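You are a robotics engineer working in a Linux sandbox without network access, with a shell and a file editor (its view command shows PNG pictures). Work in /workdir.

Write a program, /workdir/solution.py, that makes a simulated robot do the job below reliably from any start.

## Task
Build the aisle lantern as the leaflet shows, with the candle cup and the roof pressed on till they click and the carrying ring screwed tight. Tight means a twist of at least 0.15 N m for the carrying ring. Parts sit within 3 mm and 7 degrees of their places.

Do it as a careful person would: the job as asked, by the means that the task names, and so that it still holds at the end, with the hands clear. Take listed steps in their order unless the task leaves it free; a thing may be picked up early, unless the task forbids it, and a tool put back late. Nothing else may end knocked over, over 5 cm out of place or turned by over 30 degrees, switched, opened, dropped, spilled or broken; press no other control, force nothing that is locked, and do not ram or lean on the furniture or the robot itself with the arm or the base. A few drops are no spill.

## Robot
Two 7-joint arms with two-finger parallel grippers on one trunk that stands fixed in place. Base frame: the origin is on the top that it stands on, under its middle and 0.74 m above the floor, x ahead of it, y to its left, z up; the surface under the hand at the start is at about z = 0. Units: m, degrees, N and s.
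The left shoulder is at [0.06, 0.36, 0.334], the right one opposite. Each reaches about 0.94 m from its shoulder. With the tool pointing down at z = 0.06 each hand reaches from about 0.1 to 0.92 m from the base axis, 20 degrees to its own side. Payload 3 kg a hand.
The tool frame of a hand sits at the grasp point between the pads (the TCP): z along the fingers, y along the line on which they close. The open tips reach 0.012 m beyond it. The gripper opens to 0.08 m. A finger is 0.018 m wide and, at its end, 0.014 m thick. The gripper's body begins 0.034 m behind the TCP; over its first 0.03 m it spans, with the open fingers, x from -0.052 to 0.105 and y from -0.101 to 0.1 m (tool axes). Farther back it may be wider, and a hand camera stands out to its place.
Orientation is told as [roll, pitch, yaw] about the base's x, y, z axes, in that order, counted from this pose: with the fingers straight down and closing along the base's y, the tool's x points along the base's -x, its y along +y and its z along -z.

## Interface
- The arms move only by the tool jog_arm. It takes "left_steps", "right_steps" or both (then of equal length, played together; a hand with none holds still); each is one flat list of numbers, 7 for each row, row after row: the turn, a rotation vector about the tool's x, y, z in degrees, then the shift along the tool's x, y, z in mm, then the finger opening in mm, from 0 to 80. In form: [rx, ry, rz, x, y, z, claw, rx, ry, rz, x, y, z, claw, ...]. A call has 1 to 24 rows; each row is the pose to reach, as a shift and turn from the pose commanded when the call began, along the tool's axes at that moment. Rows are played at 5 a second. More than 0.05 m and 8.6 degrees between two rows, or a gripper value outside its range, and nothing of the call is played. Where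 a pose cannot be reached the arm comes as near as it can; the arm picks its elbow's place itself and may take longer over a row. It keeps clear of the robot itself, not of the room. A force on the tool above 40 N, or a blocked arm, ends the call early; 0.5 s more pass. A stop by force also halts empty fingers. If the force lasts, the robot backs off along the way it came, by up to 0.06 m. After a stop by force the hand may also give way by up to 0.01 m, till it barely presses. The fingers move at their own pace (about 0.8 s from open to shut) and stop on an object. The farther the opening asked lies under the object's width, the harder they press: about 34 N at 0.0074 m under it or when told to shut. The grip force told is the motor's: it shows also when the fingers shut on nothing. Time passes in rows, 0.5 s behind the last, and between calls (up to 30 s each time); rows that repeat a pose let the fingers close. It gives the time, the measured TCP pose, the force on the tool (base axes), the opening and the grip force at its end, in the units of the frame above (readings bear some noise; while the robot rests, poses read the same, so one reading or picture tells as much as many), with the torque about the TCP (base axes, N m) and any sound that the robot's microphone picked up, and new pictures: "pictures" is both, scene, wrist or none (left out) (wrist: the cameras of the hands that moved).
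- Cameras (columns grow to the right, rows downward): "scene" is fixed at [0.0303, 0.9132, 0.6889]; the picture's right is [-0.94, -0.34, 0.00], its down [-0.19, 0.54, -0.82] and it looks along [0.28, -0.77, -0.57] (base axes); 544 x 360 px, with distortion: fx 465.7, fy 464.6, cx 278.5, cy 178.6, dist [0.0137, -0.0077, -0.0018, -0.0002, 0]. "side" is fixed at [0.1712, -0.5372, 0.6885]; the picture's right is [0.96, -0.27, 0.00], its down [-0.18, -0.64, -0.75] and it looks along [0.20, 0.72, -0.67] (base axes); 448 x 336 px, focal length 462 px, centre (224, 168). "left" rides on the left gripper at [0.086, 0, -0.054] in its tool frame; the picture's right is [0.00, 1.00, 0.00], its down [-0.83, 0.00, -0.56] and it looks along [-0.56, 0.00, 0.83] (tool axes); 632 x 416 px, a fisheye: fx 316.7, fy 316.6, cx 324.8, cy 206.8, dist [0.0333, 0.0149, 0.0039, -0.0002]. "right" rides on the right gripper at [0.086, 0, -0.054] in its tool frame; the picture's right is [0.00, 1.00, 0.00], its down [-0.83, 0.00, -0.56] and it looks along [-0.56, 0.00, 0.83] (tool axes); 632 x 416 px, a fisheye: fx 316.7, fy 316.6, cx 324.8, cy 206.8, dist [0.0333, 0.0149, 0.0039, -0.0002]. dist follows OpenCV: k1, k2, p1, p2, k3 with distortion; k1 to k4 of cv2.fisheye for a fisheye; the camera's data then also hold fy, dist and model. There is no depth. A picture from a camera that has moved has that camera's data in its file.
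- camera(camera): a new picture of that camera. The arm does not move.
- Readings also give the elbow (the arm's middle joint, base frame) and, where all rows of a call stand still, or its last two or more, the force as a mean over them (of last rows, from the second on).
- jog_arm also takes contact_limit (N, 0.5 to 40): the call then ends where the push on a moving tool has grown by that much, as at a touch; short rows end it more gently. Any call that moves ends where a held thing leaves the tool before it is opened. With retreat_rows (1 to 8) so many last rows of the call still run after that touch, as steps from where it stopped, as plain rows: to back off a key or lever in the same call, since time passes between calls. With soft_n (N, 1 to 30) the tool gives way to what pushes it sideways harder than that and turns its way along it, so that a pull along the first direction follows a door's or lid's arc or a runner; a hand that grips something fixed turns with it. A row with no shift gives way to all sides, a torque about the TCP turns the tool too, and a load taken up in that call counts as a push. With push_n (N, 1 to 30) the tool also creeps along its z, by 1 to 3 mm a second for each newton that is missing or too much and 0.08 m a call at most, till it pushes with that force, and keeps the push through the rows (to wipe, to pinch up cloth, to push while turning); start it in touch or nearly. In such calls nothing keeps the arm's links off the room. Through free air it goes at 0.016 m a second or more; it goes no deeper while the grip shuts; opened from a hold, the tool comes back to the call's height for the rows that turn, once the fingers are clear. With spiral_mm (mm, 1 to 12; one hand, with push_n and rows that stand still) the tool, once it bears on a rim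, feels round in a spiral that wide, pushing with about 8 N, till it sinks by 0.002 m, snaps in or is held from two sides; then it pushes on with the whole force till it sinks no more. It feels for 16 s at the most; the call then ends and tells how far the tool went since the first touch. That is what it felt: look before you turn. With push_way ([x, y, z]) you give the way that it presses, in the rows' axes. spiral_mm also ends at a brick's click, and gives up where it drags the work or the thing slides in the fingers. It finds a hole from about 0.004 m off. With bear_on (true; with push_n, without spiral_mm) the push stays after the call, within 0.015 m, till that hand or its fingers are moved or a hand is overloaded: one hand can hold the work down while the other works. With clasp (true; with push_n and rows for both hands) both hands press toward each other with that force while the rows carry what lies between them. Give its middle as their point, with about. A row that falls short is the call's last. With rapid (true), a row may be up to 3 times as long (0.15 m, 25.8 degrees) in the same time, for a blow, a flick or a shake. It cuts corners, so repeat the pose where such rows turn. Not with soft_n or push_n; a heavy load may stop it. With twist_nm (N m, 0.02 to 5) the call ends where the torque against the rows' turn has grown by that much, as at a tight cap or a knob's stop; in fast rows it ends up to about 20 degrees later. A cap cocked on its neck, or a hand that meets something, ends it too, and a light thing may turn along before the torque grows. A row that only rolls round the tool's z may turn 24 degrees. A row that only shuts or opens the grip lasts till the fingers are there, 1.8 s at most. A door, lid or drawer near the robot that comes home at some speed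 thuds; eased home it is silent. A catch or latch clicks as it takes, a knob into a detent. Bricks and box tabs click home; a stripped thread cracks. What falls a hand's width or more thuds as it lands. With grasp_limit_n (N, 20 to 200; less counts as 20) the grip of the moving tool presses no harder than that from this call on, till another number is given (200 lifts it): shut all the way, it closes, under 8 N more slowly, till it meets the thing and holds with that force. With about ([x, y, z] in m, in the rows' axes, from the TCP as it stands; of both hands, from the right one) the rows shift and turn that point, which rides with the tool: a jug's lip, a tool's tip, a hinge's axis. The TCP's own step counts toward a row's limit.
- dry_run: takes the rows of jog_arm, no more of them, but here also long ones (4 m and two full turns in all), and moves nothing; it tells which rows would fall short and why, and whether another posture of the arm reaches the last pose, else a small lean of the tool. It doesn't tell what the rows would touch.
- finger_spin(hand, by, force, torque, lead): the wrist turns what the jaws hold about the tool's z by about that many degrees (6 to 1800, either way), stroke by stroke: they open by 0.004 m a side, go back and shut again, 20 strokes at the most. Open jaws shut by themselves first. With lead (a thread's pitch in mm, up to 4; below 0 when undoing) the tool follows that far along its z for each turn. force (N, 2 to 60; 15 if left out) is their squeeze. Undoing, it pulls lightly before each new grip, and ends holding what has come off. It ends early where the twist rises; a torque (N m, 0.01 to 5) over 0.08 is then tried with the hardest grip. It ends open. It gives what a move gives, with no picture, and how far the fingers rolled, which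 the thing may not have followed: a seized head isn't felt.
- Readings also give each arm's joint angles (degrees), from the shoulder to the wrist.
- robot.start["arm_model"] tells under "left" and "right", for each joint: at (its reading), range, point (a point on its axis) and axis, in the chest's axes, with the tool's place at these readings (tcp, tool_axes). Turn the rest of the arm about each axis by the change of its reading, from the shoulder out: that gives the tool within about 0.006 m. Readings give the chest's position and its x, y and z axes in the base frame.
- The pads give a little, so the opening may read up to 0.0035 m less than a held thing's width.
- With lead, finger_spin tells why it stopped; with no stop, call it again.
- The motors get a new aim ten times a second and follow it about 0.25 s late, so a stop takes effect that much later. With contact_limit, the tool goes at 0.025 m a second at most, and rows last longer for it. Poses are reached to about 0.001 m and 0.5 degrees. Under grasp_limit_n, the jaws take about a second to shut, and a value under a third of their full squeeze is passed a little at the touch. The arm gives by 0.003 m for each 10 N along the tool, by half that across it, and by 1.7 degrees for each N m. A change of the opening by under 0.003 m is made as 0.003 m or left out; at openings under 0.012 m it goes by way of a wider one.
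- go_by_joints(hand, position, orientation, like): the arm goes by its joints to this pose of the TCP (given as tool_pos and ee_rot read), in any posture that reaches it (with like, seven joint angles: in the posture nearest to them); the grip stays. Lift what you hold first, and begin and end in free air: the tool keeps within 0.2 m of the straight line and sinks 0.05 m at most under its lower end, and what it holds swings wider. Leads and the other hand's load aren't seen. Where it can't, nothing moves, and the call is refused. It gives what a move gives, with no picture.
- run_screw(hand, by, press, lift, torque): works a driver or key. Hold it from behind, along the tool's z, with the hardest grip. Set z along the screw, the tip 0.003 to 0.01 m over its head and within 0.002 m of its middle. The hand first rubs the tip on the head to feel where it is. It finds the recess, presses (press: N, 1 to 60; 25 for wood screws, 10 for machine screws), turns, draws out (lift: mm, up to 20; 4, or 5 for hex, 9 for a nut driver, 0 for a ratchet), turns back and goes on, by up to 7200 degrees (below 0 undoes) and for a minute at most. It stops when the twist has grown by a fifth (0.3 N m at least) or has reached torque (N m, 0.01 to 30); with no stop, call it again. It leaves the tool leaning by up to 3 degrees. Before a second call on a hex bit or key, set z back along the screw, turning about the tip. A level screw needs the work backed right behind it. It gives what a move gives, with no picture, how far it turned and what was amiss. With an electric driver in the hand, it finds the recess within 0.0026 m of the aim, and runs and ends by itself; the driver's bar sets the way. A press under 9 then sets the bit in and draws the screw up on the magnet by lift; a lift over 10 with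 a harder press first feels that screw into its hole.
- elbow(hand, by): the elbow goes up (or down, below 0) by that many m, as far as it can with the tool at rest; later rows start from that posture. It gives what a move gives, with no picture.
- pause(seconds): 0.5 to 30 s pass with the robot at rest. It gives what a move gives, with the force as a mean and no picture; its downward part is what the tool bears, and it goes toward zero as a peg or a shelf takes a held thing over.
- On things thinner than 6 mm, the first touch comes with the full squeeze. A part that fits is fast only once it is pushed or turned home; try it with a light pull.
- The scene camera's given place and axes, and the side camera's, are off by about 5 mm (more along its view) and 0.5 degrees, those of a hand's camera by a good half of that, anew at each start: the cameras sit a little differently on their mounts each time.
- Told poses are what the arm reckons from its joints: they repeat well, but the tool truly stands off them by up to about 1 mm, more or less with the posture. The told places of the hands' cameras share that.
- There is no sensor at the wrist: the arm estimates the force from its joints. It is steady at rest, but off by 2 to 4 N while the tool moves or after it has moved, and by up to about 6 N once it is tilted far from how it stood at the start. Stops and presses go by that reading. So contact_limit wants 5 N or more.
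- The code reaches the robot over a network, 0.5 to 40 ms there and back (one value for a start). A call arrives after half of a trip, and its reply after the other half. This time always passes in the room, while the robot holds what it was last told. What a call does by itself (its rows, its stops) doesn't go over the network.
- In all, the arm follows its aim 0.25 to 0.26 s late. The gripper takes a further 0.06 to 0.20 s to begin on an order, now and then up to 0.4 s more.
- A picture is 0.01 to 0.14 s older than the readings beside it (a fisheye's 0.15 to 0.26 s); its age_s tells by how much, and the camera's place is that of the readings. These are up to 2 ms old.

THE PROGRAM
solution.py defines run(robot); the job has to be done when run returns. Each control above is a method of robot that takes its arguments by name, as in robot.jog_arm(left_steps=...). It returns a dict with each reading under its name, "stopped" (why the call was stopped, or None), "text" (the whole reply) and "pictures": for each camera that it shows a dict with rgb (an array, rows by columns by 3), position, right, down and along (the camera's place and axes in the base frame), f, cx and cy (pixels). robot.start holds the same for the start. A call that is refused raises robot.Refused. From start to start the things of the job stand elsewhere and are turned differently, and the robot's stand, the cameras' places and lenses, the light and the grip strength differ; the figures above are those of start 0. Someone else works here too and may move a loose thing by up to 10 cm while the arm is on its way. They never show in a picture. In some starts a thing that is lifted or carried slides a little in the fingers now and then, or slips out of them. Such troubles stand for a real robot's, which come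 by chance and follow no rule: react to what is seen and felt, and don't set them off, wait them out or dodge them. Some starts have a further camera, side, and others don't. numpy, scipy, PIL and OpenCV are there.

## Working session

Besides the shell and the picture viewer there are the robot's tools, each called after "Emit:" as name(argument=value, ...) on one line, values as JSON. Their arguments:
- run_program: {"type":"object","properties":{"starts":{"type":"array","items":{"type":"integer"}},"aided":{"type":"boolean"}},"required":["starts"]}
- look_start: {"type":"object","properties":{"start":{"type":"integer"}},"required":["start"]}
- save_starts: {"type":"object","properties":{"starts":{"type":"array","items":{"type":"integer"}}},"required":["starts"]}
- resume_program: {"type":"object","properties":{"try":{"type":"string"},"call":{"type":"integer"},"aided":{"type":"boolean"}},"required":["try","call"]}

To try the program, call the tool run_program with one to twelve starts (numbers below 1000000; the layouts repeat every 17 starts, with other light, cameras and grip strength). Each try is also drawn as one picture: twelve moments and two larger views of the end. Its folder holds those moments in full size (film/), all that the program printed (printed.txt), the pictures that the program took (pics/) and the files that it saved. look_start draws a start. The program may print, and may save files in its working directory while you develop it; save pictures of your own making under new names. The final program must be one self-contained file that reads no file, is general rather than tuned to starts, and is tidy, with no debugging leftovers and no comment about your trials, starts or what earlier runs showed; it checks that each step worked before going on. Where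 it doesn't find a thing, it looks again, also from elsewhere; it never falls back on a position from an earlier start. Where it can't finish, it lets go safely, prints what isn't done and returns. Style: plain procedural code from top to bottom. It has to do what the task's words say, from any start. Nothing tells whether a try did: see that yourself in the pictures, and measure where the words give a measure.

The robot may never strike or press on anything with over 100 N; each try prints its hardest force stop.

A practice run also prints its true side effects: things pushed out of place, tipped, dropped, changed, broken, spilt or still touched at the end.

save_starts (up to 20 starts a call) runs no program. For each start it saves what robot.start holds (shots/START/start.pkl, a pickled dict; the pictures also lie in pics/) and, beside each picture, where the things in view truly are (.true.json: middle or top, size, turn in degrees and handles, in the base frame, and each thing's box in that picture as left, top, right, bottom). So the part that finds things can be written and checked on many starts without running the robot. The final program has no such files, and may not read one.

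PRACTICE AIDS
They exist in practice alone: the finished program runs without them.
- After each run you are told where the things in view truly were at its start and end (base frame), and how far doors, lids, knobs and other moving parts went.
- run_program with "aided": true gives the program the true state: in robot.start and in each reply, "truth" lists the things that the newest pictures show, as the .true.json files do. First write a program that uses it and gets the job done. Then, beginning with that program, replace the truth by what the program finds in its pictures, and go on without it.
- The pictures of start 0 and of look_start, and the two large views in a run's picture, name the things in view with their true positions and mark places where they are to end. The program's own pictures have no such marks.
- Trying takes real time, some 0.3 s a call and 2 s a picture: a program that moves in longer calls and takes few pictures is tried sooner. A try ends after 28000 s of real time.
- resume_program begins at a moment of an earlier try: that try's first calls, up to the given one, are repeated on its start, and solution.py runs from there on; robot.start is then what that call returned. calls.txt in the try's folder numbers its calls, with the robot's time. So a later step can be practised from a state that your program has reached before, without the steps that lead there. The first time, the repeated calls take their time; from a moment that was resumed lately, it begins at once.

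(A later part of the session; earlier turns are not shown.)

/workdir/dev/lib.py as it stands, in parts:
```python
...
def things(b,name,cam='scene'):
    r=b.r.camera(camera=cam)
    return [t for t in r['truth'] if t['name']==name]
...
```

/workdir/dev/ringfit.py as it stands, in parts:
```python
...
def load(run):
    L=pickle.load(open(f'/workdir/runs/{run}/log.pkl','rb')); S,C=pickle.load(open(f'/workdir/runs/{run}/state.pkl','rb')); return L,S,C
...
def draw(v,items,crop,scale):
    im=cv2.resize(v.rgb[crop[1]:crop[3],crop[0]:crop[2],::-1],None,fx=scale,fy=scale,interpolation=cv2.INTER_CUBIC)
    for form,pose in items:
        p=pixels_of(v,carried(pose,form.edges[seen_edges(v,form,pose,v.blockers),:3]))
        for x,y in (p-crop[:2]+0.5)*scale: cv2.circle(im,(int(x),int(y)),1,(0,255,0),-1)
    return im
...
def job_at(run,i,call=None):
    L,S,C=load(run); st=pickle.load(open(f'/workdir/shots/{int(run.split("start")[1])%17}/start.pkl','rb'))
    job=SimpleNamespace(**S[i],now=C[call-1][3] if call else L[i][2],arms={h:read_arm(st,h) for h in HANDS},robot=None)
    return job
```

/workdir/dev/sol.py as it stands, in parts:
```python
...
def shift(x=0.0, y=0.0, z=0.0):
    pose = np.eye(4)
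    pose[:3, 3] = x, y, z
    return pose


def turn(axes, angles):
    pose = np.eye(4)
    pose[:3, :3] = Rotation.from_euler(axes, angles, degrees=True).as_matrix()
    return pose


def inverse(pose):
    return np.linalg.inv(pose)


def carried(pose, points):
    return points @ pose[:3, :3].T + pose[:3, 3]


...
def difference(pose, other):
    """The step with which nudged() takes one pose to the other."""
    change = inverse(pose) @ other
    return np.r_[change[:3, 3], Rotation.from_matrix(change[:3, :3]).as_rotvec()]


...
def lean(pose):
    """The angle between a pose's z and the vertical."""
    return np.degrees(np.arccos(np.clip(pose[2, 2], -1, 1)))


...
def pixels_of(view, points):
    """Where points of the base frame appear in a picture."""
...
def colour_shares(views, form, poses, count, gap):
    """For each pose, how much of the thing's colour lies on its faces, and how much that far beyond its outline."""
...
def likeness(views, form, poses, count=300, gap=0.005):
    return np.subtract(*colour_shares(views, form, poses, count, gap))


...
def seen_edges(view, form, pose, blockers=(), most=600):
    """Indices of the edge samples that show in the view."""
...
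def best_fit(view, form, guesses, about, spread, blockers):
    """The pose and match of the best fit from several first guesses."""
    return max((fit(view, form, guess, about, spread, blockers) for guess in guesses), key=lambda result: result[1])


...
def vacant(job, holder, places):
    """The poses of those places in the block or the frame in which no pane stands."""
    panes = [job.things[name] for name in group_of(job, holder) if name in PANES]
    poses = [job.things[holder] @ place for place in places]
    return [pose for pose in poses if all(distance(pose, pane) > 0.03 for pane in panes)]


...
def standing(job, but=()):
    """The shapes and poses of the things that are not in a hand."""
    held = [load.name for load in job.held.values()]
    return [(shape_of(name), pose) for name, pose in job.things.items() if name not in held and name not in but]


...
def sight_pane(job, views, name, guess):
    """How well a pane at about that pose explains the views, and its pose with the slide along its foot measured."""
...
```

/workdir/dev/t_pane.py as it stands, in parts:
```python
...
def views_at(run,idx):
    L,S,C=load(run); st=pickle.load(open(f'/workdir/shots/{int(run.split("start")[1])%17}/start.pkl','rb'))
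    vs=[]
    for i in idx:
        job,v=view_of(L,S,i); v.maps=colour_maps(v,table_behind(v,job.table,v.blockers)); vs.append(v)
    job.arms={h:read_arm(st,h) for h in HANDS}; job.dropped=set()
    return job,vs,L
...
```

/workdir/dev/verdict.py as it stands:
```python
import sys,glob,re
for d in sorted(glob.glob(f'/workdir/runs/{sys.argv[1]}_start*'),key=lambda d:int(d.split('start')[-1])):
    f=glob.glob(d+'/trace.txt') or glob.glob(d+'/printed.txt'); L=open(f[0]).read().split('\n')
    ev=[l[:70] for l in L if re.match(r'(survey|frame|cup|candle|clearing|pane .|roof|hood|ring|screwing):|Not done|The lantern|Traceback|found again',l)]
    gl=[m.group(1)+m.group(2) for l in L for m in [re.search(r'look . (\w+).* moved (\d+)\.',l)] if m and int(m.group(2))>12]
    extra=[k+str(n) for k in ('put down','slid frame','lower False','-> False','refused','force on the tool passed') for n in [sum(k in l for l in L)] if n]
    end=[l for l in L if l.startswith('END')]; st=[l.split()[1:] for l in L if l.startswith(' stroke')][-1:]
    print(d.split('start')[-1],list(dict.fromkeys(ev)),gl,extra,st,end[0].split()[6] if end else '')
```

Emit:
run_program(starts=[99,100,101,102,103,104,105,106,107,108,109,110])

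```text
start 99: the program ran to its end; ended at 647 s after 361 calls; force stops 0; side effects: none; picture: runs/034_start99/film.png
truly, at the start (base frame, m): lantern frame middle [0.353, 0.166, 0.072], turned 40.0 degrees; votive candle middle [0.318, 0.339, 0.026], turned 69.0 degrees; lantern pane middle [0.233, 0.031, 0.07], turned -36.0 degrees; lantern pane middle [0.207, -0.005, 0.07], turned -36.0 degrees; lantern pane middle [0.176, -0.047, 0.07], turned -36.0 degrees; lantern pane middle [0.15, -0.082, 0.07], turned -36.0 degrees; chimney hood middle [0.426, -0.066, 0.006], turned -48.0 degrees; candle cup middle [0.504, 0.135, 0.024], turned 4.0 degrees; lantern roof middle [0.52, 0.347, 0.046], turned -15.0 degrees; carrying ring middle [0.136, 0.074, 0.01], turned 63.0 degrees; leaflet middle [0.701, 0.105, 0.133], turned -138.0 degrees; pane block middle [0.191, -0.026, 0.016], turned -126.0 degrees
truly, at the end (base frame, m): lantern frame middle [0.354, 0.166, 0.072], turned 40.0 degrees; votive candle middle [0.353, 0.166, 0.077], turned 34.0 degrees; lantern pane middle [0.32, 0.207, 0.08], turned 40.0 degrees; lantern pane middle [0.394, 0.199, 0.08], turned -50.0 degrees; lantern pane middle [0.387, 0.127, 0.08], turned 40.0 degrees; lantern pane middle [0.314, 0.134, 0.08], turned -50.0 degrees; chimney hood middle [0.353, 0.167, 0.209], turned -54.0 degrees; candle cup middle [0.354, 0.166, 0.042], turned 88.0 degrees; lantern roof middle [0.354, 0.166, 0.181], turned -50.0 degrees; carrying ring middle [0.354, 0.166, 0.243], turned 162.0 degrees; pane block middle [0.191, -0.026, 0.016], turned -126.0 degrees; leaflet middle [0.701, 0.105, 0.133], turned -138.0 degrees

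start 100: the program ran to its end; ended at 434 s after 248 calls; force stops 0; side effects: none; picture: runs/034_start100/film.png
truly, at the start (base frame, m): lantern frame middle [0.228, 0.106, 0.072], turned -159.0 degrees; votive candle middle [0.159, 0.243, 0.026], turned -155.0 degrees; lantern pane middle [0.386, 0.097, 0.07], turned 2.0 degrees; lantern pane middle [0.388, 0.053, 0.07], turned 2.0 degrees; lantern pane middle [0.391, 0.001, 0.07], turned 2.0 degrees; lantern pane middle [0.393, -0.043, 0.07], turned 2.0 degrees; chimney hood middle [0.381, -0.217, 0.006], turned 179.0 degrees; candle cup middle [0.29, 0.31, 0.024], turned -50.0 degrees; lantern roof middle [0.26, 0.488, 0.046], turned 19.0 degrees; carrying ring middle [0.467, -0.16, 0.01], turned 95.0 degrees; leaflet middle [0.636, 0.463, 0.133], turned -87.0 degrees; pane block middle [0.389, 0.027, 0.016], turned -88.0 degrees
truly, at the end (base frame, m): lantern frame middle [0.228, 0.106, 0.072], turned -159.0 degrees; votive candle middle [0.229, 0.106, 0.077], turned -89.0 degrees; lantern pane middle [0.276, 0.126, 0.08], turned -69.0 degrees; lantern pane middle [0.372, 0.053, 0.07], turned 3.0 degrees; lantern pane middle [0.21, 0.155, 0.08], turned 21.0 degrees; lantern pane middle [0.247, 0.058, 0.08], turned 21.0 degrees; chimney hood middle [0.381, -0.217, 0.006], turned 179.0 degrees; candle cup middle [0.228, 0.106, 0.042], turned -14.0 degrees; lantern roof middle [0.26, 0.488, 0.046], turned 19.0 degrees; carrying ring middle [0.467, -0.16, 0.01], turned 95.0 degrees; pane block middle [0.389, 0.027, 0.016], turned -87.0 degrees

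start 101: the program ran to its end; ended at 900 s after 490 calls; force stops 0; side effects: none; picture: runs/034_start101/film.png
truly, at the start (base frame, m): lantern frame middle [0.188, 0.159, 0.072], turned -74.0 degrees; votive candle middle [0.355, 0.361, 0.026], turned 22.0 degrees; lantern pane middle [0.315, -0.085, 0.07], turned -61.0 degrees; lantern pane middle [0.276, -0.107, 0.07], turned -61.0 degrees; lantern pane middle [0.23, -0.131, 0.07], turned -61.0 degrees; lantern pane middle [0.191, -0.152, 0.07], turned -61.0 degrees; chimney hood middle [0.288, 0.319, 0.006], turned 94.0 degrees; candle cup middle [0.338, 0.115, 0.024], turned -36.0 degrees; lantern roof middle [0.552, 0.359, 0.046], turned -137.0 degrees; carrying ring middle [0.115, -0.038, 0.01], turned 179.0 degrees; leaflet middle [0.708, 0.212, 0.133], turned -135.0 degrees
truly, at the end (base frame, m): lantern frame middle [0.274, 0.185, 0.072], turned -76.0 degrees; votive candle middle [0.273, 0.186, 0.077], turned 22.0 degrees; lantern pane middle [0.224, 0.173, 0.08], turned -76.0 degrees; lantern pane middle [0.262, 0.236, 0.08], turned 14.0 degrees; lantern pane middle [0.287, 0.135, 0.08], turned 14.0 degrees; lantern pane middle [0.324, 0.198, 0.08], turned -76.0 degrees; chimney hood middle [0.274, 0.186, 0.209], turned 30.0 degrees; candle cup middle [0.274, 0.185, 0.042], turned -22.0 degrees; lantern roof middle [0.274, 0.185, 0.181], turned -166.0 degrees; carrying ring middle [0.274, 0.185, 0.243], turned -132.0 degrees

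start 102: the program ran to its end; ended at 683 s after 383 calls; force stops 0; side effects: none; picture: runs/034_start102/film.png
truly, at the start (base frame, m): lantern frame middle [0.179, 0.191, 0.072], turned -88.0 degrees; votive candle middle [0.295, 0.24, 0.026], turned 149.0 degrees; lantern pane middle [0.379, 0.02, 0.07], turned -6.0 degrees; lantern pane middle [0.374, -0.024, 0.07], turned -6.0 degrees; lantern pane middle [0.368, -0.075, 0.07], turned -6.0 degrees; lantern pane middle [0.363, -0.119, 0.07], turned -6.0 degrees; chimney hood middle [0.523, -0.002, 0.006], turned -123.0 degrees; candle cup middle [0.436, 0.133, 0.024], turned 61.0 degrees; lantern roof middle [0.338, 0.445, 0.046], turned -97.0 degrees; carrying ring middle [0.21, -0.006, 0.01], turned 56.0 degrees; pane block middle [0.371, -0.049, 0.016], turned -96.0 degrees; leaflet middle [0.615, 0.392, 0.133], turned -86.0 degrees
truly, at the end (base frame, m): lantern frame middle [0.214, 0.125, 0.072], turned -88.0 degrees; votive candle middle [0.214, 0.124, 0.077], turned 150.0 degrees; lantern pane middle [0.162, 0.123, 0.08], turned 92.0 degrees; lantern pane middle [0.266, 0.127, 0.08], turned 92.0 degrees; lantern pane middle [0.212, 0.177, 0.08], turned 2.0 degrees; lantern pane middle [0.215, 0.073, 0.08], turned 2.0 degrees; chimney hood middle [0.214, 0.125, 0.209], turned -91.0 degrees; candle cup middle [0.214, 0.125, 0.042], turned 123.0 degrees; lantern roof middle [0.214, 0.125, 0.181], turned 2.0 degrees; carrying ring middle [0.214, 0.125, 0.243], turned -140.0 degrees; pane block middle [0.371, -0.049, 0.016], turned -96.0 degrees

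start 103: the program ran to its end; ended at 616 s after 349 calls; force stops 0; side effects: none; picture: runs/034_start103/film.png
truly, at the start (base frame, m): lantern frame middle [0.324, 0.023, 0.072], turned 5.0 degrees; votive candle middle [0.218, 0.204, 0.026], turned 6.0 degrees; lantern pane middle [0.38, -0.096, 0.07], turned 5.0 degrees; lantern pane middle [0.384, -0.14, 0.07], turned 5.0 degrees; lantern pane middle [0.388, -0.191, 0.07], turned 5.0 degrees; lantern pane middle [0.392, -0.236, 0.07], turned 5.0 degrees; chimney hood middle [0.19, -0.112, 0.006], turned 166.0 degrees; candle cup middle [0.393, 0.176, 0.024], turned 132.0 degrees; lantern roof middle [0.356, 0.386, 0.046], turned 158.0 degrees; carrying ring middle [0.49, -0.063, 0.01], turned 41.0 degrees; leaflet middle [0.618, 0.239, 0.133], turned -97.0 degrees; pane block middle [0.386, -0.166, 0.016], turned -85.0 degrees
truly, at the end (base frame, m): lantern frame middle [0.324, 0.024, 0.072], turned 5.0 degrees; votive candle middle [0.324, 0.024, 0.077], turned 26.0 degrees; lantern pane middle [0.32, 0.075, 0.08], turned 5.0 degrees; lantern pane middle [0.376, 0.028, 0.08], turned -85.0 degrees; lantern pane middle [0.273, 0.019, 0.08], turned -85.0 degrees; lantern pane middle [0.329, -0.028, 0.08], turned 5.0 degrees; chimney hood middle [0.324, 0.024, 0.209], turned -174.0 degrees; candle cup middle [0.324, 0.024, 0.042], turned 92.0 degrees; lantern roof middle [0.324, 0.024, 0.181], turned -175.0 degrees; carrying ring middle [0.324, 0.024, 0.243], turned 131.0 degrees; pane block middle [0.386, -0.166, 0.016], turned -85.0 degrees

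start 104: the program ran to its end; ended at 664 s after 376 calls; force stops 0; side effects: none; picture: runs/034_start104/film.png
truly, at the start (base frame, m): lantern frame middle [0.267, 0.106, 0.072], turned 96.0 degrees; votive candle middle [0.214, 0.272, 0.026], turned -41.0 degrees; lantern pane middle [0.368, -0.018, 0.07], turned 11.0 degrees; lantern pane middle [0.376, -0.062, 0.07], turned 11.0 degrees; lantern pane middle [0.385, -0.112, 0.07], turned 11.0 degrees; lantern pane middle [0.394, -0.156, 0.07], turned 11.0 degrees; chimney hood middle [0.1, -0.148, 0.006], turned 169.0 degrees; candle cup middle [0.444, 0.169, 0.024], turned 180.0 degrees; lantern roof middle [0.388, 0.368, 0.046], turned 11.0 degrees; carrying ring middle [0.078, 0.142, 0.01], turned -131.0 degrees; leaflet middle [0.591, 0.45, 0.133], turned -90.0 degrees; pane block middle [0.381, -0.087, 0.016], turned -79.0 degrees
truly, at the end (base frame, m): lantern frame middle [0.393, 0.105, 0.072], turned 97.0 degrees; votive candle middle [0.393, 0.104, 0.077], turned -93.0 degrees; lantern pane middle [0.445, 0.111, 0.08], turned 97.0 degrees; lantern pane middle [0.342, 0.099, 0.08], turned 97.0 degrees; lantern pane middle [0.387, 0.157, 0.08], turned 7.0 degrees; lantern pane middle [0.399, 0.054, 0.08], turned 7.0 degrees; chimney hood middle [0.392, 0.105, 0.209], turned 161.0 degrees; candle cup middle [0.393, 0.105, 0.042], turned -143.0 degrees; lantern roof middle [0.393, 0.105, 0.181], turned 7.0 degrees; carrying ring middle [0.393, 0.105, 0.243], turned -15.0 degrees; pane block middle [0.381, -0.087, 0.016], turned -79.0 degrees

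start 105: the program ran to its end; ended at 733 s after 420 calls; force stops 0; side effects: none; picture: runs/034_start105/film.png
truly, at the start (base frame, m): lantern frame middle [0.238, -0.099, 0.072], turned -174.0 degrees; votive candle middle [0.474, 0.051, 0.026], turned 34.0 degrees; lantern pane middle [0.552, -0.171, 0.07], turned -30.0 degrees; lantern pane middle [0.53, -0.21, 0.07], turned -30.0 degrees; lantern pane middle [0.504, -0.254, 0.07], turned -30.0 degrees; lantern pane middle [0.482, -0.293, 0.07], turned -30.0 degrees; chimney hood middle [0.334, -0.337, 0.006], turned 134.0 degrees; candle cup middle [0.21, 0.297, 0.024], turned 117.0 degrees; lantern roof middle [0.339, 0.158, 0.046], turned 113.0 degrees; carrying ring middle [0.259, -0.438, 0.01], turned 10.0 degrees; leaflet middle [0.629, 0.184, 0.133], turned -93.0 degrees; pane block middle [0.517, -0.232, 0.016], turned -120.0 degrees
truly, at the end (base frame, m): lantern frame middle [0.238, -0.099, 0.072], turned -174.0 degrees; votive candle middle [0.237, -0.1, 0.077], turned 40.0 degrees; lantern pane middle [0.187, -0.105, 0.08], turned -84.0 degrees; lantern pane middle [0.233, -0.048, 0.08], turned 6.0 degrees; lantern pane middle [0.29, -0.094, 0.08], turned -84.0 degrees; lantern pane middle [0.243, -0.152, 0.08], turned 6.0 degrees; chimney hood middle [0.237, -0.099, 0.209], turned 154.0 degrees; candle cup middle [0.238, -0.099, 0.042], turned -130.0 degrees; lantern roof middle [0.238, -0.099, 0.181], turned 96.0 degrees; carrying ring middle [0.238, -0.099, 0.243], turned -172.0 degrees

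start 106: the program ran to its end; ended at 735 s after 405 calls; force stops 0; side effects: none; picture: runs/034_start106/film.png
truly, at the start (base frame, m): lantern frame middle [0.252, 0.076, 0.072], turned 101.0 degrees; votive candle middle [0.263, 0.314, 0.026], turned 6.0 degrees; lantern pane middle [0.528, -0.089, 0.07], turned -25.0 degrees; lantern pane middle [0.51, -0.13, 0.07], turned -25.0 degrees; lantern pane middle [0.488, -0.177, 0.07], turned -25.0 degrees; lantern pane middle [0.47, -0.217, 0.07], turned -25.0 degrees; chimney hood middle [0.286, -0.259, 0.006], turned -171.0 degrees; candle cup middle [0.067, 0.183, 0.024], turned 109.0 degrees; lantern roof middle [0.391, 0.288, 0.046], turned -136.0 degrees; carrying ring middle [0.281, -0.067, 0.01], turned -116.0 degrees; leaflet middle [0.633, 0.272, 0.133], turned -93.0 degrees; pane block middle [0.499, -0.153, 0.016], turned -115.0 degrees
truly, at the end (base frame, m): lantern frame middle [0.337, 0.057, 0.072], turned 101.0 degrees; votive candle middle [0.337, 0.057, 0.077], turned 3.0 degrees; lantern pane middle [0.286, 0.047, 0.08], turned 101.0 degrees; lantern pane middle [0.387, 0.067, 0.08], turned -79.0 degrees; lantern pane middle [0.327, 0.108, 0.08], turned 11.0 degrees; lantern pane middle [0.347, 0.007, 0.08], turned 11.0 degrees; chimney hood middle [0.337, 0.057, 0.209], turned -175.0 degrees; candle cup middle [0.337, 0.057, 0.042], turned 167.0 degrees; lantern roof middle [0.337, 0.057, 0.181], turned -169.0 degrees; carrying ring middle [0.337, 0.057, 0.243], turned -41.0 degrees; pane block middle [0.499, -0.153, 0.016], turned -115.0 degrees

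start 107: the program ran to its end; ended at 726 s after 414 calls; force stops 0; side effects: none; picture: runs/034_start107/film.png
truly, at the start (base frame, m): lantern frame middle [0.374, 0.249, 0.072], turned 87.0 degrees; votive candle middle [0.224, 0.337, 0.026], turned 73.0 degrees; lantern pane middle [0.392, 0.036, 0.07], turned 13.0 degrees; lantern pane middle [0.402, -0.007, 0.07], turned 13.0 degrees; lantern pane middle [0.413, -0.057, 0.07], turned 13.0 degrees; lantern pane middle [0.423, -0.1, 0.07], turned 13.0 degrees; chimney hood middle [0.237, 0.19, 0.006], turned -162.0 degrees; candle cup middle [0.165, 0.418, 0.024], turned 76.0 degrees; lantern roof middle [0.382, 0.431, 0.046], turned -79.0 degrees; carrying ring middle [0.208, -0.118, 0.01], turned 173.0 degrees; leaflet middle [0.584, 0.517, 0.133], turned -95.0 degrees
truly, at the end (base frame, m): lantern frame middle [0.374, 0.249, 0.072], turned 87.0 degrees; votive candle middle [0.375, 0.249, 0.077], turned -5.0 degrees; lantern pane middle [0.426, 0.246, 0.08], turned 87.0 degrees; lantern pane middle [0.323, 0.252, 0.08], turned -93.0 degrees; lantern pane middle [0.378, 0.3, 0.08], turned -3.0 degrees; lantern pane middle [0.371, 0.197, 0.08], turned -3.0 degrees; chimney hood middle [0.375, 0.249, 0.209], turned 135.0 degrees; candle cup middle [0.374, 0.249, 0.042], turned -32.0 degrees; lantern roof middle [0.374, 0.249, 0.181], turned -93.0 degrees; carrying ring middle [0.374, 0.249, 0.243], turned -28.0 degrees; leaflet middle [0.584, 0.517, 0.133], turned -95.0 degrees; pane block middle [0.407, -0.032, 0.016], turned -77.0 degrees

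start 108: the program ran to its end; ended at 767 s after 428 calls; force stops 0; side effects: none; picture: runs/034_start108/film.png
truly, at the start (base frame, m): lantern frame middle [0.139, 0.192, 0.072], turned -82.0 degrees; votive candle middle [0.162, 0.487, 0.026], turned -156.0 degrees; lantern pane middle [0.318, 0.088, 0.07], turned -2.0 degrees; lantern pane middle [0.316, 0.044, 0.07], turned -2.0 degrees; lantern pane middle [0.314, -0.007, 0.07], turned -2.0 degrees; lantern pane middle [0.313, -0.052, 0.07], turned -2.0 degrees; chimney hood middle [0.325, 0.181, 0.006], turned -46.0 degrees; candle cup middle [0.459, 0.058, 0.024], turned -173.0 degrees; lantern roof middle [0.378, 0.49, 0.046], turned -133.0 degrees; carrying ring middle [0.093, -0.1, 0.01], turned 137.0 degrees; leaflet middle [0.597, 0.477, 0.133], turned -93.0 degrees; pane block middle [0.315, 0.018, 0.016], turned -92.0 degrees
truly, at the end (base frame, m): lantern frame middle [0.181, 0.135, 0.072], turned -83.0 degrees; votive candle middle [0.181, 0.134, 0.077], turned 46.0 degrees; lantern pane middle [0.13, 0.128, 0.08], turned -82.0 degrees; lantern pane middle [0.174, 0.186, 0.08], turned 7.0 degrees; lantern pane middle [0.187, 0.083, 0.08], turned 7.0 degrees; lantern pane middle [0.233, 0.141, 0.08], turned 97.0 degrees; chimney hood middle [0.181, 0.135, 0.209], turned -99.0 degrees; candle cup middle [0.181, 0.135, 0.042], turned -165.0 degrees; lantern roof middle [0.181, 0.135, 0.181], turned -173.0 degrees; carrying ring middle [0.181, 0.135, 0.243], turned -50.0 degrees; pane block middle [0.315, 0.018, 0.016], turned -92.0 degrees

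start 109: the program ran to its end; ended at 596 s after 346 calls; force stops 0; side effects: none; picture: runs/034_start109/film.png
truly, at the start (base frame, m): lantern frame middle [0.412, 0.17, 0.072], turned 90.0 degrees; votive candle middle [0.406, 0.391, 0.026], turned -103.0 degrees; lantern pane middle [0.378, -0.005, 0.07], turned 4.0 degrees; lantern pane middle [0.381, -0.05, 0.07], turned 4.0 degrees; lantern pane middle [0.384, -0.101, 0.07], turned 4.0 degrees; lantern pane middle [0.387, -0.145, 0.07], turned 4.0 degrees; chimney hood middle [0.466, -0.244, 0.006], turned 63.0 degrees; candle cup middle [0.226, 0.107, 0.024], turned 136.0 degrees; lantern roof middle [0.267, 0.324, 0.046], turned -93.0 degrees; carrying ring middle [0.497, -0.023, 0.01], turned 74.0 degrees; leaflet middle [0.609, 0.511, 0.133], turned -78.0 degrees; pane block middle [0.383, -0.075, 0.016], turned -86.0 degrees
truly, at the end (base frame, m): lantern frame middle [0.409, 0.173, 0.072], turned 87.0 degrees; votive candle middle [0.408, 0.173, 0.077], turned 164.0 degrees; lantern pane middle [0.357, 0.176, 0.08], turned 87.0 degrees; lantern pane middle [0.412, 0.225, 0.08], turned -3.0 degrees; lantern pane middle [0.461, 0.17, 0.08], turned -93.0 degrees; lantern pane middle [0.406, 0.121, 0.08], turned -3.0 degrees; chimney hood middle [0.409, 0.173, 0.209], turned 105.0 degrees; candle cup middle [0.409, 0.173, 0.042], turned 148.0 degrees; lantern roof middle [0.409, 0.173, 0.181], turned -93.0 degrees; carrying ring middle [0.409, 0.173, 0.243], turned -177.0 degrees; pane block middle [0.383, -0.075, 0.016], turned -86.0 degrees

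start 110: the program ran to its end; ended at 630 s after 365 calls; force stops 0; side effects: none; picture: runs/034_start110/film.png
truly, at the start (base frame, m): lantern frame middle [0.288, 0.005, 0.072], turned -102.0 degrees; votive candle middle [0.503, 0.137, 0.026], turned -175.0 degrees; lantern pane middle [0.457, -0.048, 0.07], turned -2.0 degrees; lantern pane middle [0.455, -0.093, 0.07], turned -2.0 degrees; lantern pane middle [0.453, -0.144, 0.07], turned -2.0 degrees; lantern pane middle [0.451, -0.189, 0.07], turned -2.0 degrees; chimney hood middle [0.285, -0.227, 0.006], turned -51.0 degrees; candle cup middle [0.312, 0.38, 0.024], turned 56.0 degrees; lantern roof middle [0.369, 0.262, 0.046], turned -82.0 degrees; carrying ring middle [0.236, 0.163, 0.01], turned -176.0 degrees; leaflet middle [0.641, 0.372, 0.133], turned -89.0 degrees; pane block middle [0.454, -0.118, 0.016], turned -92.0 degrees
truly, at the end (base frame, m): lantern frame middle [0.29, 0.003, 0.072], turned -104.0 degrees; votive candle middle [0.289, 0.002, 0.077], turned 171.0 degrees; lantern pane middle [0.278, -0.048, 0.08], turned -15.0 degrees; lantern pane middle [0.34, -0.01, 0.08], turned 76.0 degrees; lantern pane middle [0.303, 0.052, 0.08], turned -14.0 degrees; lantern pane middle [0.24, 0.016, 0.08], turned 76.0 degrees; chimney hood middle [0.29, 0.003, 0.209], turned 1.0 degrees; candle cup middle [0.29, 0.003, 0.042], turned 57.0 degrees; lantern roof middle [0.29, 0.003, 0.181], turned -104.0 degrees; carrying ring middle [0.29, 0.003, 0.243], turned 173.0 degrees; pane block middle [0.454, -0.118, 0.016], turned -92.0 degrees
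```

```bash
cd /workdir/dev; python3 verdict.py 034; grep -v "^  #" ../runs/034_start100/trace.txt | cut -c1-150 | uniq -c | tail -32
```

```text
99 ['The lantern is built.'] ['roof65', 'ring23'] ['put down1', '-> False2'] [['1112', '0.6']] 646.6
100 ['pane 3: the pane 3 slipped out of the fingers', 'pane 4: the hands cannot get at the pane 3', 'Not done: pane 4, roof, hood, ring, screwing'] [] ['put down1'] [] 433.5
101 ['found again frame', 'ring: the ring slipped out of the fingers', 'found again ring', 'The lantern is built.'] [] ['put down3', 'slid frame3', '-> False2'] [['1112', '0.61']] 900.5
102 ['The lantern is built.'] ['ring28'] ['put down2', 'slid frame1', '-> False1'] [['1106', '0.5']] 683.1
103 ['The lantern is built.'] [] ['put down1'] [['1106', '0.49']] 616.5
104 ['The lantern is built.'] ['ring17'] ['put down1', 'slid frame1', '-> False1'] [['1104', '0.41']] 663.6
105 ['pane 1: the pane 1 slipped out of the fingers', 'The lantern is built.'] ['cup52'] ['put down2', '-> False2'] [['1116', '0.45']] 732.9
106 ['pane 4: the pane 4 slipped out of the fingers', 'The lantern is built.'] ['ring18'] ['put down2', 'slid frame1', '-> False1'] [['1105', '0.42']] 735.3
107 ['The lantern is built.'] ['cup33', 'roof71'] ['put down3', '-> False2'] [['1109', '0.56']] 726.0
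108 ['The lantern is built.'] ['ring21'] ['put down3', 'slid frame1', 'lower False1', '-> False1'] [['1111', '0.7']] 767.1
109 ['pane 3: the pane 3 slipped out of the fingers', 'The lantern is built.'] [] [] [['1113', '0.8']] 595.8
110 ['The lantern is built.'] ['hood70'] ['put down1', '-> False1'] [['1107', '0.69']] 629.9
      1 take cup right cost 0.7 lean 0 -> True 0.0448 t 79.8
      1  lower True 0.0017 False
      1   [56 t103 cup] ['heard: snap']
      1  pushed 22 True [-3.1, -7.4, 21.0]
      1 take candle right cost 1.7 lean 18 -> True 0.0353 t 134.9
      1 put down
      1 take candle right cost 0.7 lean 0 -> True 0.0354 t 167.2
      1   [posture off] right [  70.    3.    0.  137.   -0.   40. -131.] [-11.   0.  11.  -0.  -1.   0.   1.]
      1  lower True 0.0003 False
      1 take pane 1 right cost 0.9 lean 0 -> True 0.0028 t 215.6
      1  lower True 0.0005 False
      1 take pane 2 right cost 0.9 lean 0 -> True 0.0028 t 252.5
      1   [posture off] right [  74.    2.    0.  126.   -0.   53. -127.] [-17.   0.  17.  -0.  -1.   0.   1.]
      1  lower True -0.0 False
      1 take pane 3 right cost 0.9 lean 0 -> True 0.0028 t 291.8
      1   [165 t293 pane 3] ['stopped in row 4 (right hand): the held thing left the tool; the commanded pose is now the']
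      1 pane 3: the pane 3 slipped out of the fingers
      1 take pane 4 right cost 0.3 lean 0 -> True 0.0028 t 390.2
      1  lower True -0.0001 False
     10 pane 4: the hands cannot get at the pane 3
      1 Not done: pane 4, roof, hood, ring, screwing
      1 END calls 248 pics 47 sim 433.5 real 713 cpu 80
```

```bash
cd /workdir/dev; export OMP_NUM_THREADS=1; cat > t_tmp.py <<'EOF'
from t_flat import *
run='034_start100'; L,S,C=load(run); tags=[l[0] for l in L]; print([(i,t) for i,t in enumerate(tags) if i>28])
job=job_at(run,max(S),len(C)); B=inverse(job.things['block'])
for p in PANES: print(p,p in job.rack,p in job.lantern,round(lean(job.things[p])),np.round(carried(B@job.things[p],np.array([(0,0,0),(0,0,0.123)]))*1000).ravel())
idx=[i for i,t in enumerate(tags) if t=='' and i>28]
job,views,L=views_at(run,idx[:4])
cv2.imwrite('../view/s.png',np.vstack([np.hstack([v.rgb[:,:,::-1] for v in views[k:k+2]]) for k in (0,2)]))
for n in (4,8):
    job,views,L=views_at(run,idx[:n])
    for slot in vacant(job,'block',SLOTS):
        for sl in (0,-0.008,0.008,-0.016,0.016):
            sc,P=sight_pane(job,views,'pane 3',slot@shift(sl)); print(n,np.round((B@slot)[0,3],3),sl,round(sc,2),np.round((B@P)[1,3]*1000,1))
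EOF
python3 t_tmp.py
```

```text
[(29, 'ins pane 2'), (30, 'ins pane 2'), (31, 'ins pane 2'), (32, 'take pane 3'), (33, 'take pane 3'), (34, ''), (35, ''), (36, ''), (37, ''), (38, ''), (39, ''), (40, ''), (41, ''), (42, 'take pane 4'), (43, 'take pane 4'), (44, 'ins pane 4'), (45, 'ins pane 4'), (46, 'ins pane 4')]
pane 1 False True 0 [ 38. 141.  18.  38. 141. 141.]
pane 2 False True 0 [136. 175.  18. 136. 175. 141.]
pane 3 False False 90 [-597.  -31.    2. -474.  -37.    2.]
pane 4 False False 0 [ 72.   0.   8.  72.   0. 131.]
4 -0.072 0 0.07 0.2
4 -0.072 -0.008 0.1 -8.2
4 -0.072 0.008 0.1 8.2
4 -0.072 -0.016 0.02 -15.7
4 -0.072 0.016 0.06 15.3
4 -0.024 0 0.21 -1.0
4 -0.024 -0.008 0.22 -7.1
4 -0.024 0.008 0.23 6.5
4 -0.024 -0.016 0.11 -16.7
4 -0.024 0.016 0.12 15.1
4 0.024 0 0.43 3.6
4 0.024 -0.008 0.27 -8.9
4 0.024 0.008 0.53 9.1
4 0.024 -0.016 0.23 -15.6
4 0.024 0.016 0.58 14.7
8 -0.071 0 0.18 0.3
8 -0.071 -0.008 0.2 -7.6
8 -0.071 0.008 0.21 8.5
8 -0.071 -0.016 0.14 -14.7
8 -0.071 0.016 0.22 16.3
8 -0.023 0 0.22 -0.3
8 -0.023 -0.008 0.2 -7.5
8 -0.023 0.008 0.26 8.0
8 -0.023 -0.016 0.09 -16.3
8 -0.023 0.016 0.18 15.6
8 0.025 0 0.49 3.4
8 0.025 -0.008 0.34 -8.6
8 0.025 0.008 0.71 9.5
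8 0.025 -0.016 0.28 -15.6
8 0.025 0.016 0.98 16.7
```

View /workdir/view/s.png

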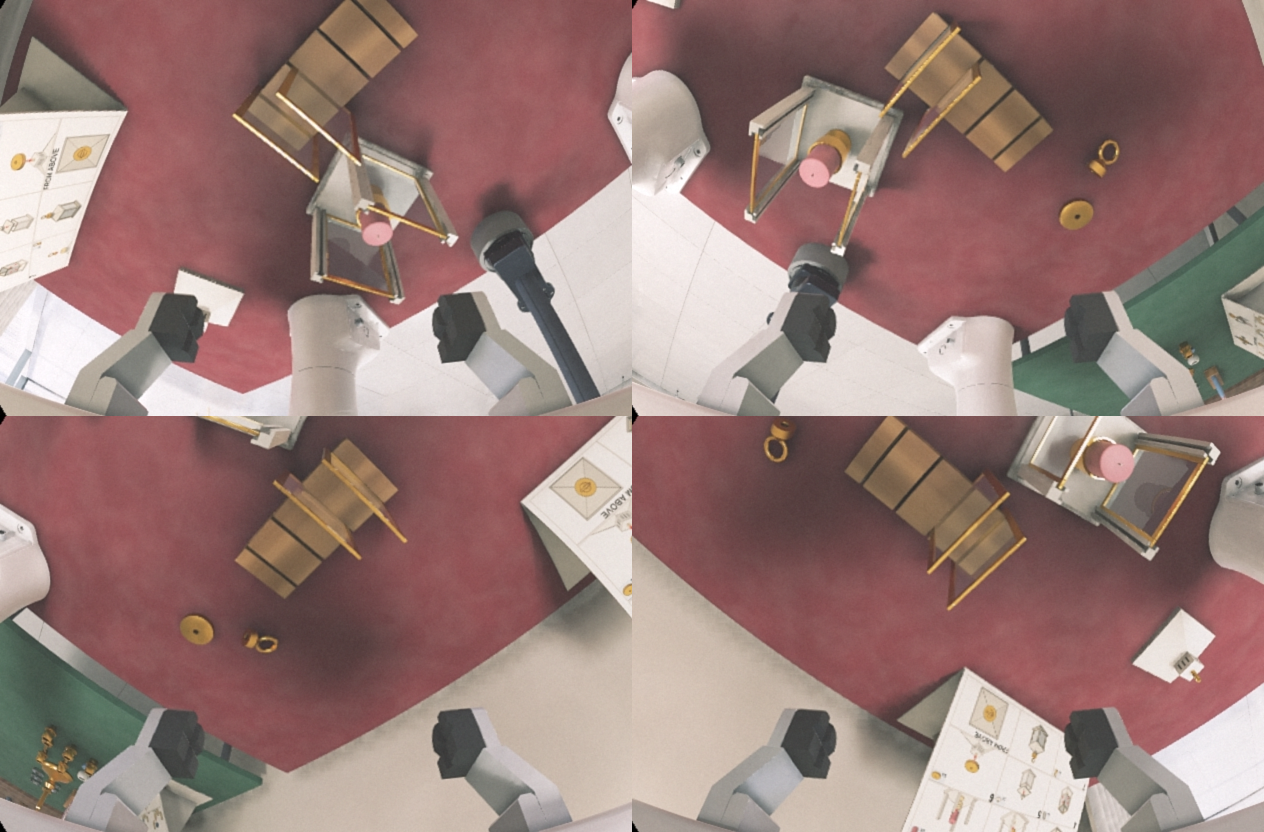

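```bash
cd /workdir/dev; export OMP_NUM_THREADS=1; cat > t_tmp.py <<'EOF'
from t_flat import *
run='034_start100'; job,views,L=views_at(run,range(34,42)); B=inverse(job.things['block']); form=SHAPES['pane']; others=standing(job,['pane 3'])
slot=job.things['block']@SLOTS[2]
sl=np.arange(-0.04,0.041,0.004)
for t in (-2,0,2): print(t,np.round(likeness(views[:4],form,np.array([slot@shift(s)@turn('x',t) for s in sl]),gap=0.004),2))
g=slot@shift(0.016); ims=[]
for v in views:
    P,m=best_fit(v,form,[g@turn('x',t) for t in (0,-2,2)],g,(0.004, 0.0005, 0.0005, 0.015, 0.005, 0.005),v.blockers+others)
    print(v.hand,round(m,2),np.round(colour_shares([v],form,P[None],300,0.004).ravel(),2),np.round(difference(g,P)*[1e3,1e3,1e3,57,57,57],1),len(seen_edges(v,form,g,v.blockers+others)))
    c=np.clip(pixels_of(v,carried(P,np.array([0,0,0.07]))).astype(int),[80,80],[550,330]); ims.append(draw(v,[(form,P)],np.r_[c-80,c+80],2))
cv2.imwrite('../view/s.png',np.vstack([np.hstack(ims[:4]),np.hstack(ims[4:])]))
EOF
python3 t_tmp.py; cat t_pane.py | sed -n 9,30p; cat t_pane2.py | head -20
```

```text
-2 [-0.05 -0.03 -0.02 -0.01  0.    0.01  0.02  0.04  0.05  0.07  0.08  0.12
  0.14  0.08  0.1   0.11  0.09  0.12  0.13  0.09  0.06]
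0 [-0.06 -0.04 -0.02  0.    0.01  0.02  0.03  0.06  0.06  0.06  0.05  0.09
  0.11  0.08  0.13  0.13  0.09  0.09  0.07  0.04  0.03]
2 [-0.03 -0.02  0.01  0.04  0.04  0.04  0.06  0.1   0.12  0.11  0.07  0.12
  0.19  0.19  0.28  0.29  0.21  0.15  0.14  0.14  0.13]
left 0.71 [0.62 0.41] [ 0.3  0.  -0.1  2.7 -0.   0. ] 242
left 0.66 [0.69 0.43] [-0.9  0.4  0.   3.   0.1  0.1] 276
left 0.61 [0.73 0.29] [ 1.6  0.4  0.   3.1 -0.  -0.1] 261
left 0.65 [0.64 0.25] [-0.2  0.3 -0.1  2.9  0.1  0.1] 212
right 0.0 [0.33 0.07] [0. 0. 0. 0. 0. 0.] 0
right 0.74 [0.79 0.38] [ 1.1 -0.5 -0.3  2.9 -0.1  0. ] 329
right 0.7 [0.74 0.23] [ 1.   0.1 -0.1  2.6  0.1  0.1] 341
right 0.51 [0.77 0.53] [ 4.1  0.2 -0.1  1.8  0.1 -0. ] 135
if __name__=='__main__':
  for run,idx,name in (('025_start37',range(22,26),'pane 2'),('025_start44',range(20,24),'pane 1'),('025_start48',range(14,18),'pane 1'),('025_start43',range(26,30),'pane 4'),('025_start36',range(31,35),'pane 1'),('025_start45',range(36,40),'pane 2')):
    job,views,L=views_at(run,idx)
    if name in job.rack: job.rack.remove(name)
    b=job.things['block']; print(run,locate(job,views,'block'),np.round(difference(b,job.things['block']),4))
    for slot in vacant(job,'block',SLOTS):
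        print('  ',np.round((inverse(job.things['block'])@slot)[0,3],3),[ (lambda r:(round(r[0],2),round(difference(slot@t,r[1])[0]*1000,1)))(sight_pane(job,views,name,slot@t)) for t in (np.eye(4), shift(z=0.021) @ turn("x", 27), shift(z=0.021) @ turn("x", -27))])
    print('   grooves',[round(sight_pane(job,views,name,g)[0],2) for g in vacant(job,'frame',GROOVES)])
    print('   others',[round(sight_pane(job,views,p,job.things[p])[0],2) for p in job.rack[1:]+job.lantern[1:]])
from t_pane import *
def sight(job,views,name,guess):
    out=[]
    for view in views:
        gs=[guess@turn('x',t) for t in (0,-2,2)]
        pose,m=best_fit(view,SHAPES['pane'],gs,guess,(0.003,0.0005,0.0005,0.015,0.005,0.005),view.blockers+standing(job,[name]))
        n=len(seen_edges(view,SHAPES['pane'],pose,view.blockers+standing(job,[name])))
        f=SHAPES['pane'].edges; pts=carried(pose,SHAPES['pane'].faces[:,:3]); 
        a,b=colour_shares([view],SHAPES['pane'],pose[None],300,0.004)
        out.append(f'{m:.2f}/{n}/{a[0]:.1f}-{b[0]:.1f}')
    return ' '.join(out)
for run,idx,name in (('025_start37',range(22,26),'pane 2'),('025_start48',range(14,18),'pane 1'),('025_start43',range(26,30),'pane 4'),('025_start36',range(31,35),'pane 1'),('025_start45',range(36,40),'pane 2')):
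    job,views,L=views_at(run,idx)
    if name in job.rack: job.rack.remove(name)
    b=job.things['block']; print(run,locate(job,views,'block'),[round(distance(v.camera,b),2) for v in views])
    for slot in vacant(job,'block',SLOTS)[-1:]:
        for t in (np.eye(4), shift(z=0.021) @ turn("x", 27), shift(z=0.021) @ turn("x", -27)): print('   ',sight(job,views,name,slot@t))
    for g in vacant(job,'frame',GROOVES)[:2]: print('   groove',sight(job,views,name,g))
    for p in job.rack[1:2]+job.lantern[1:2]: print('   other ',sight(job,views,p,job.things[p]))
```

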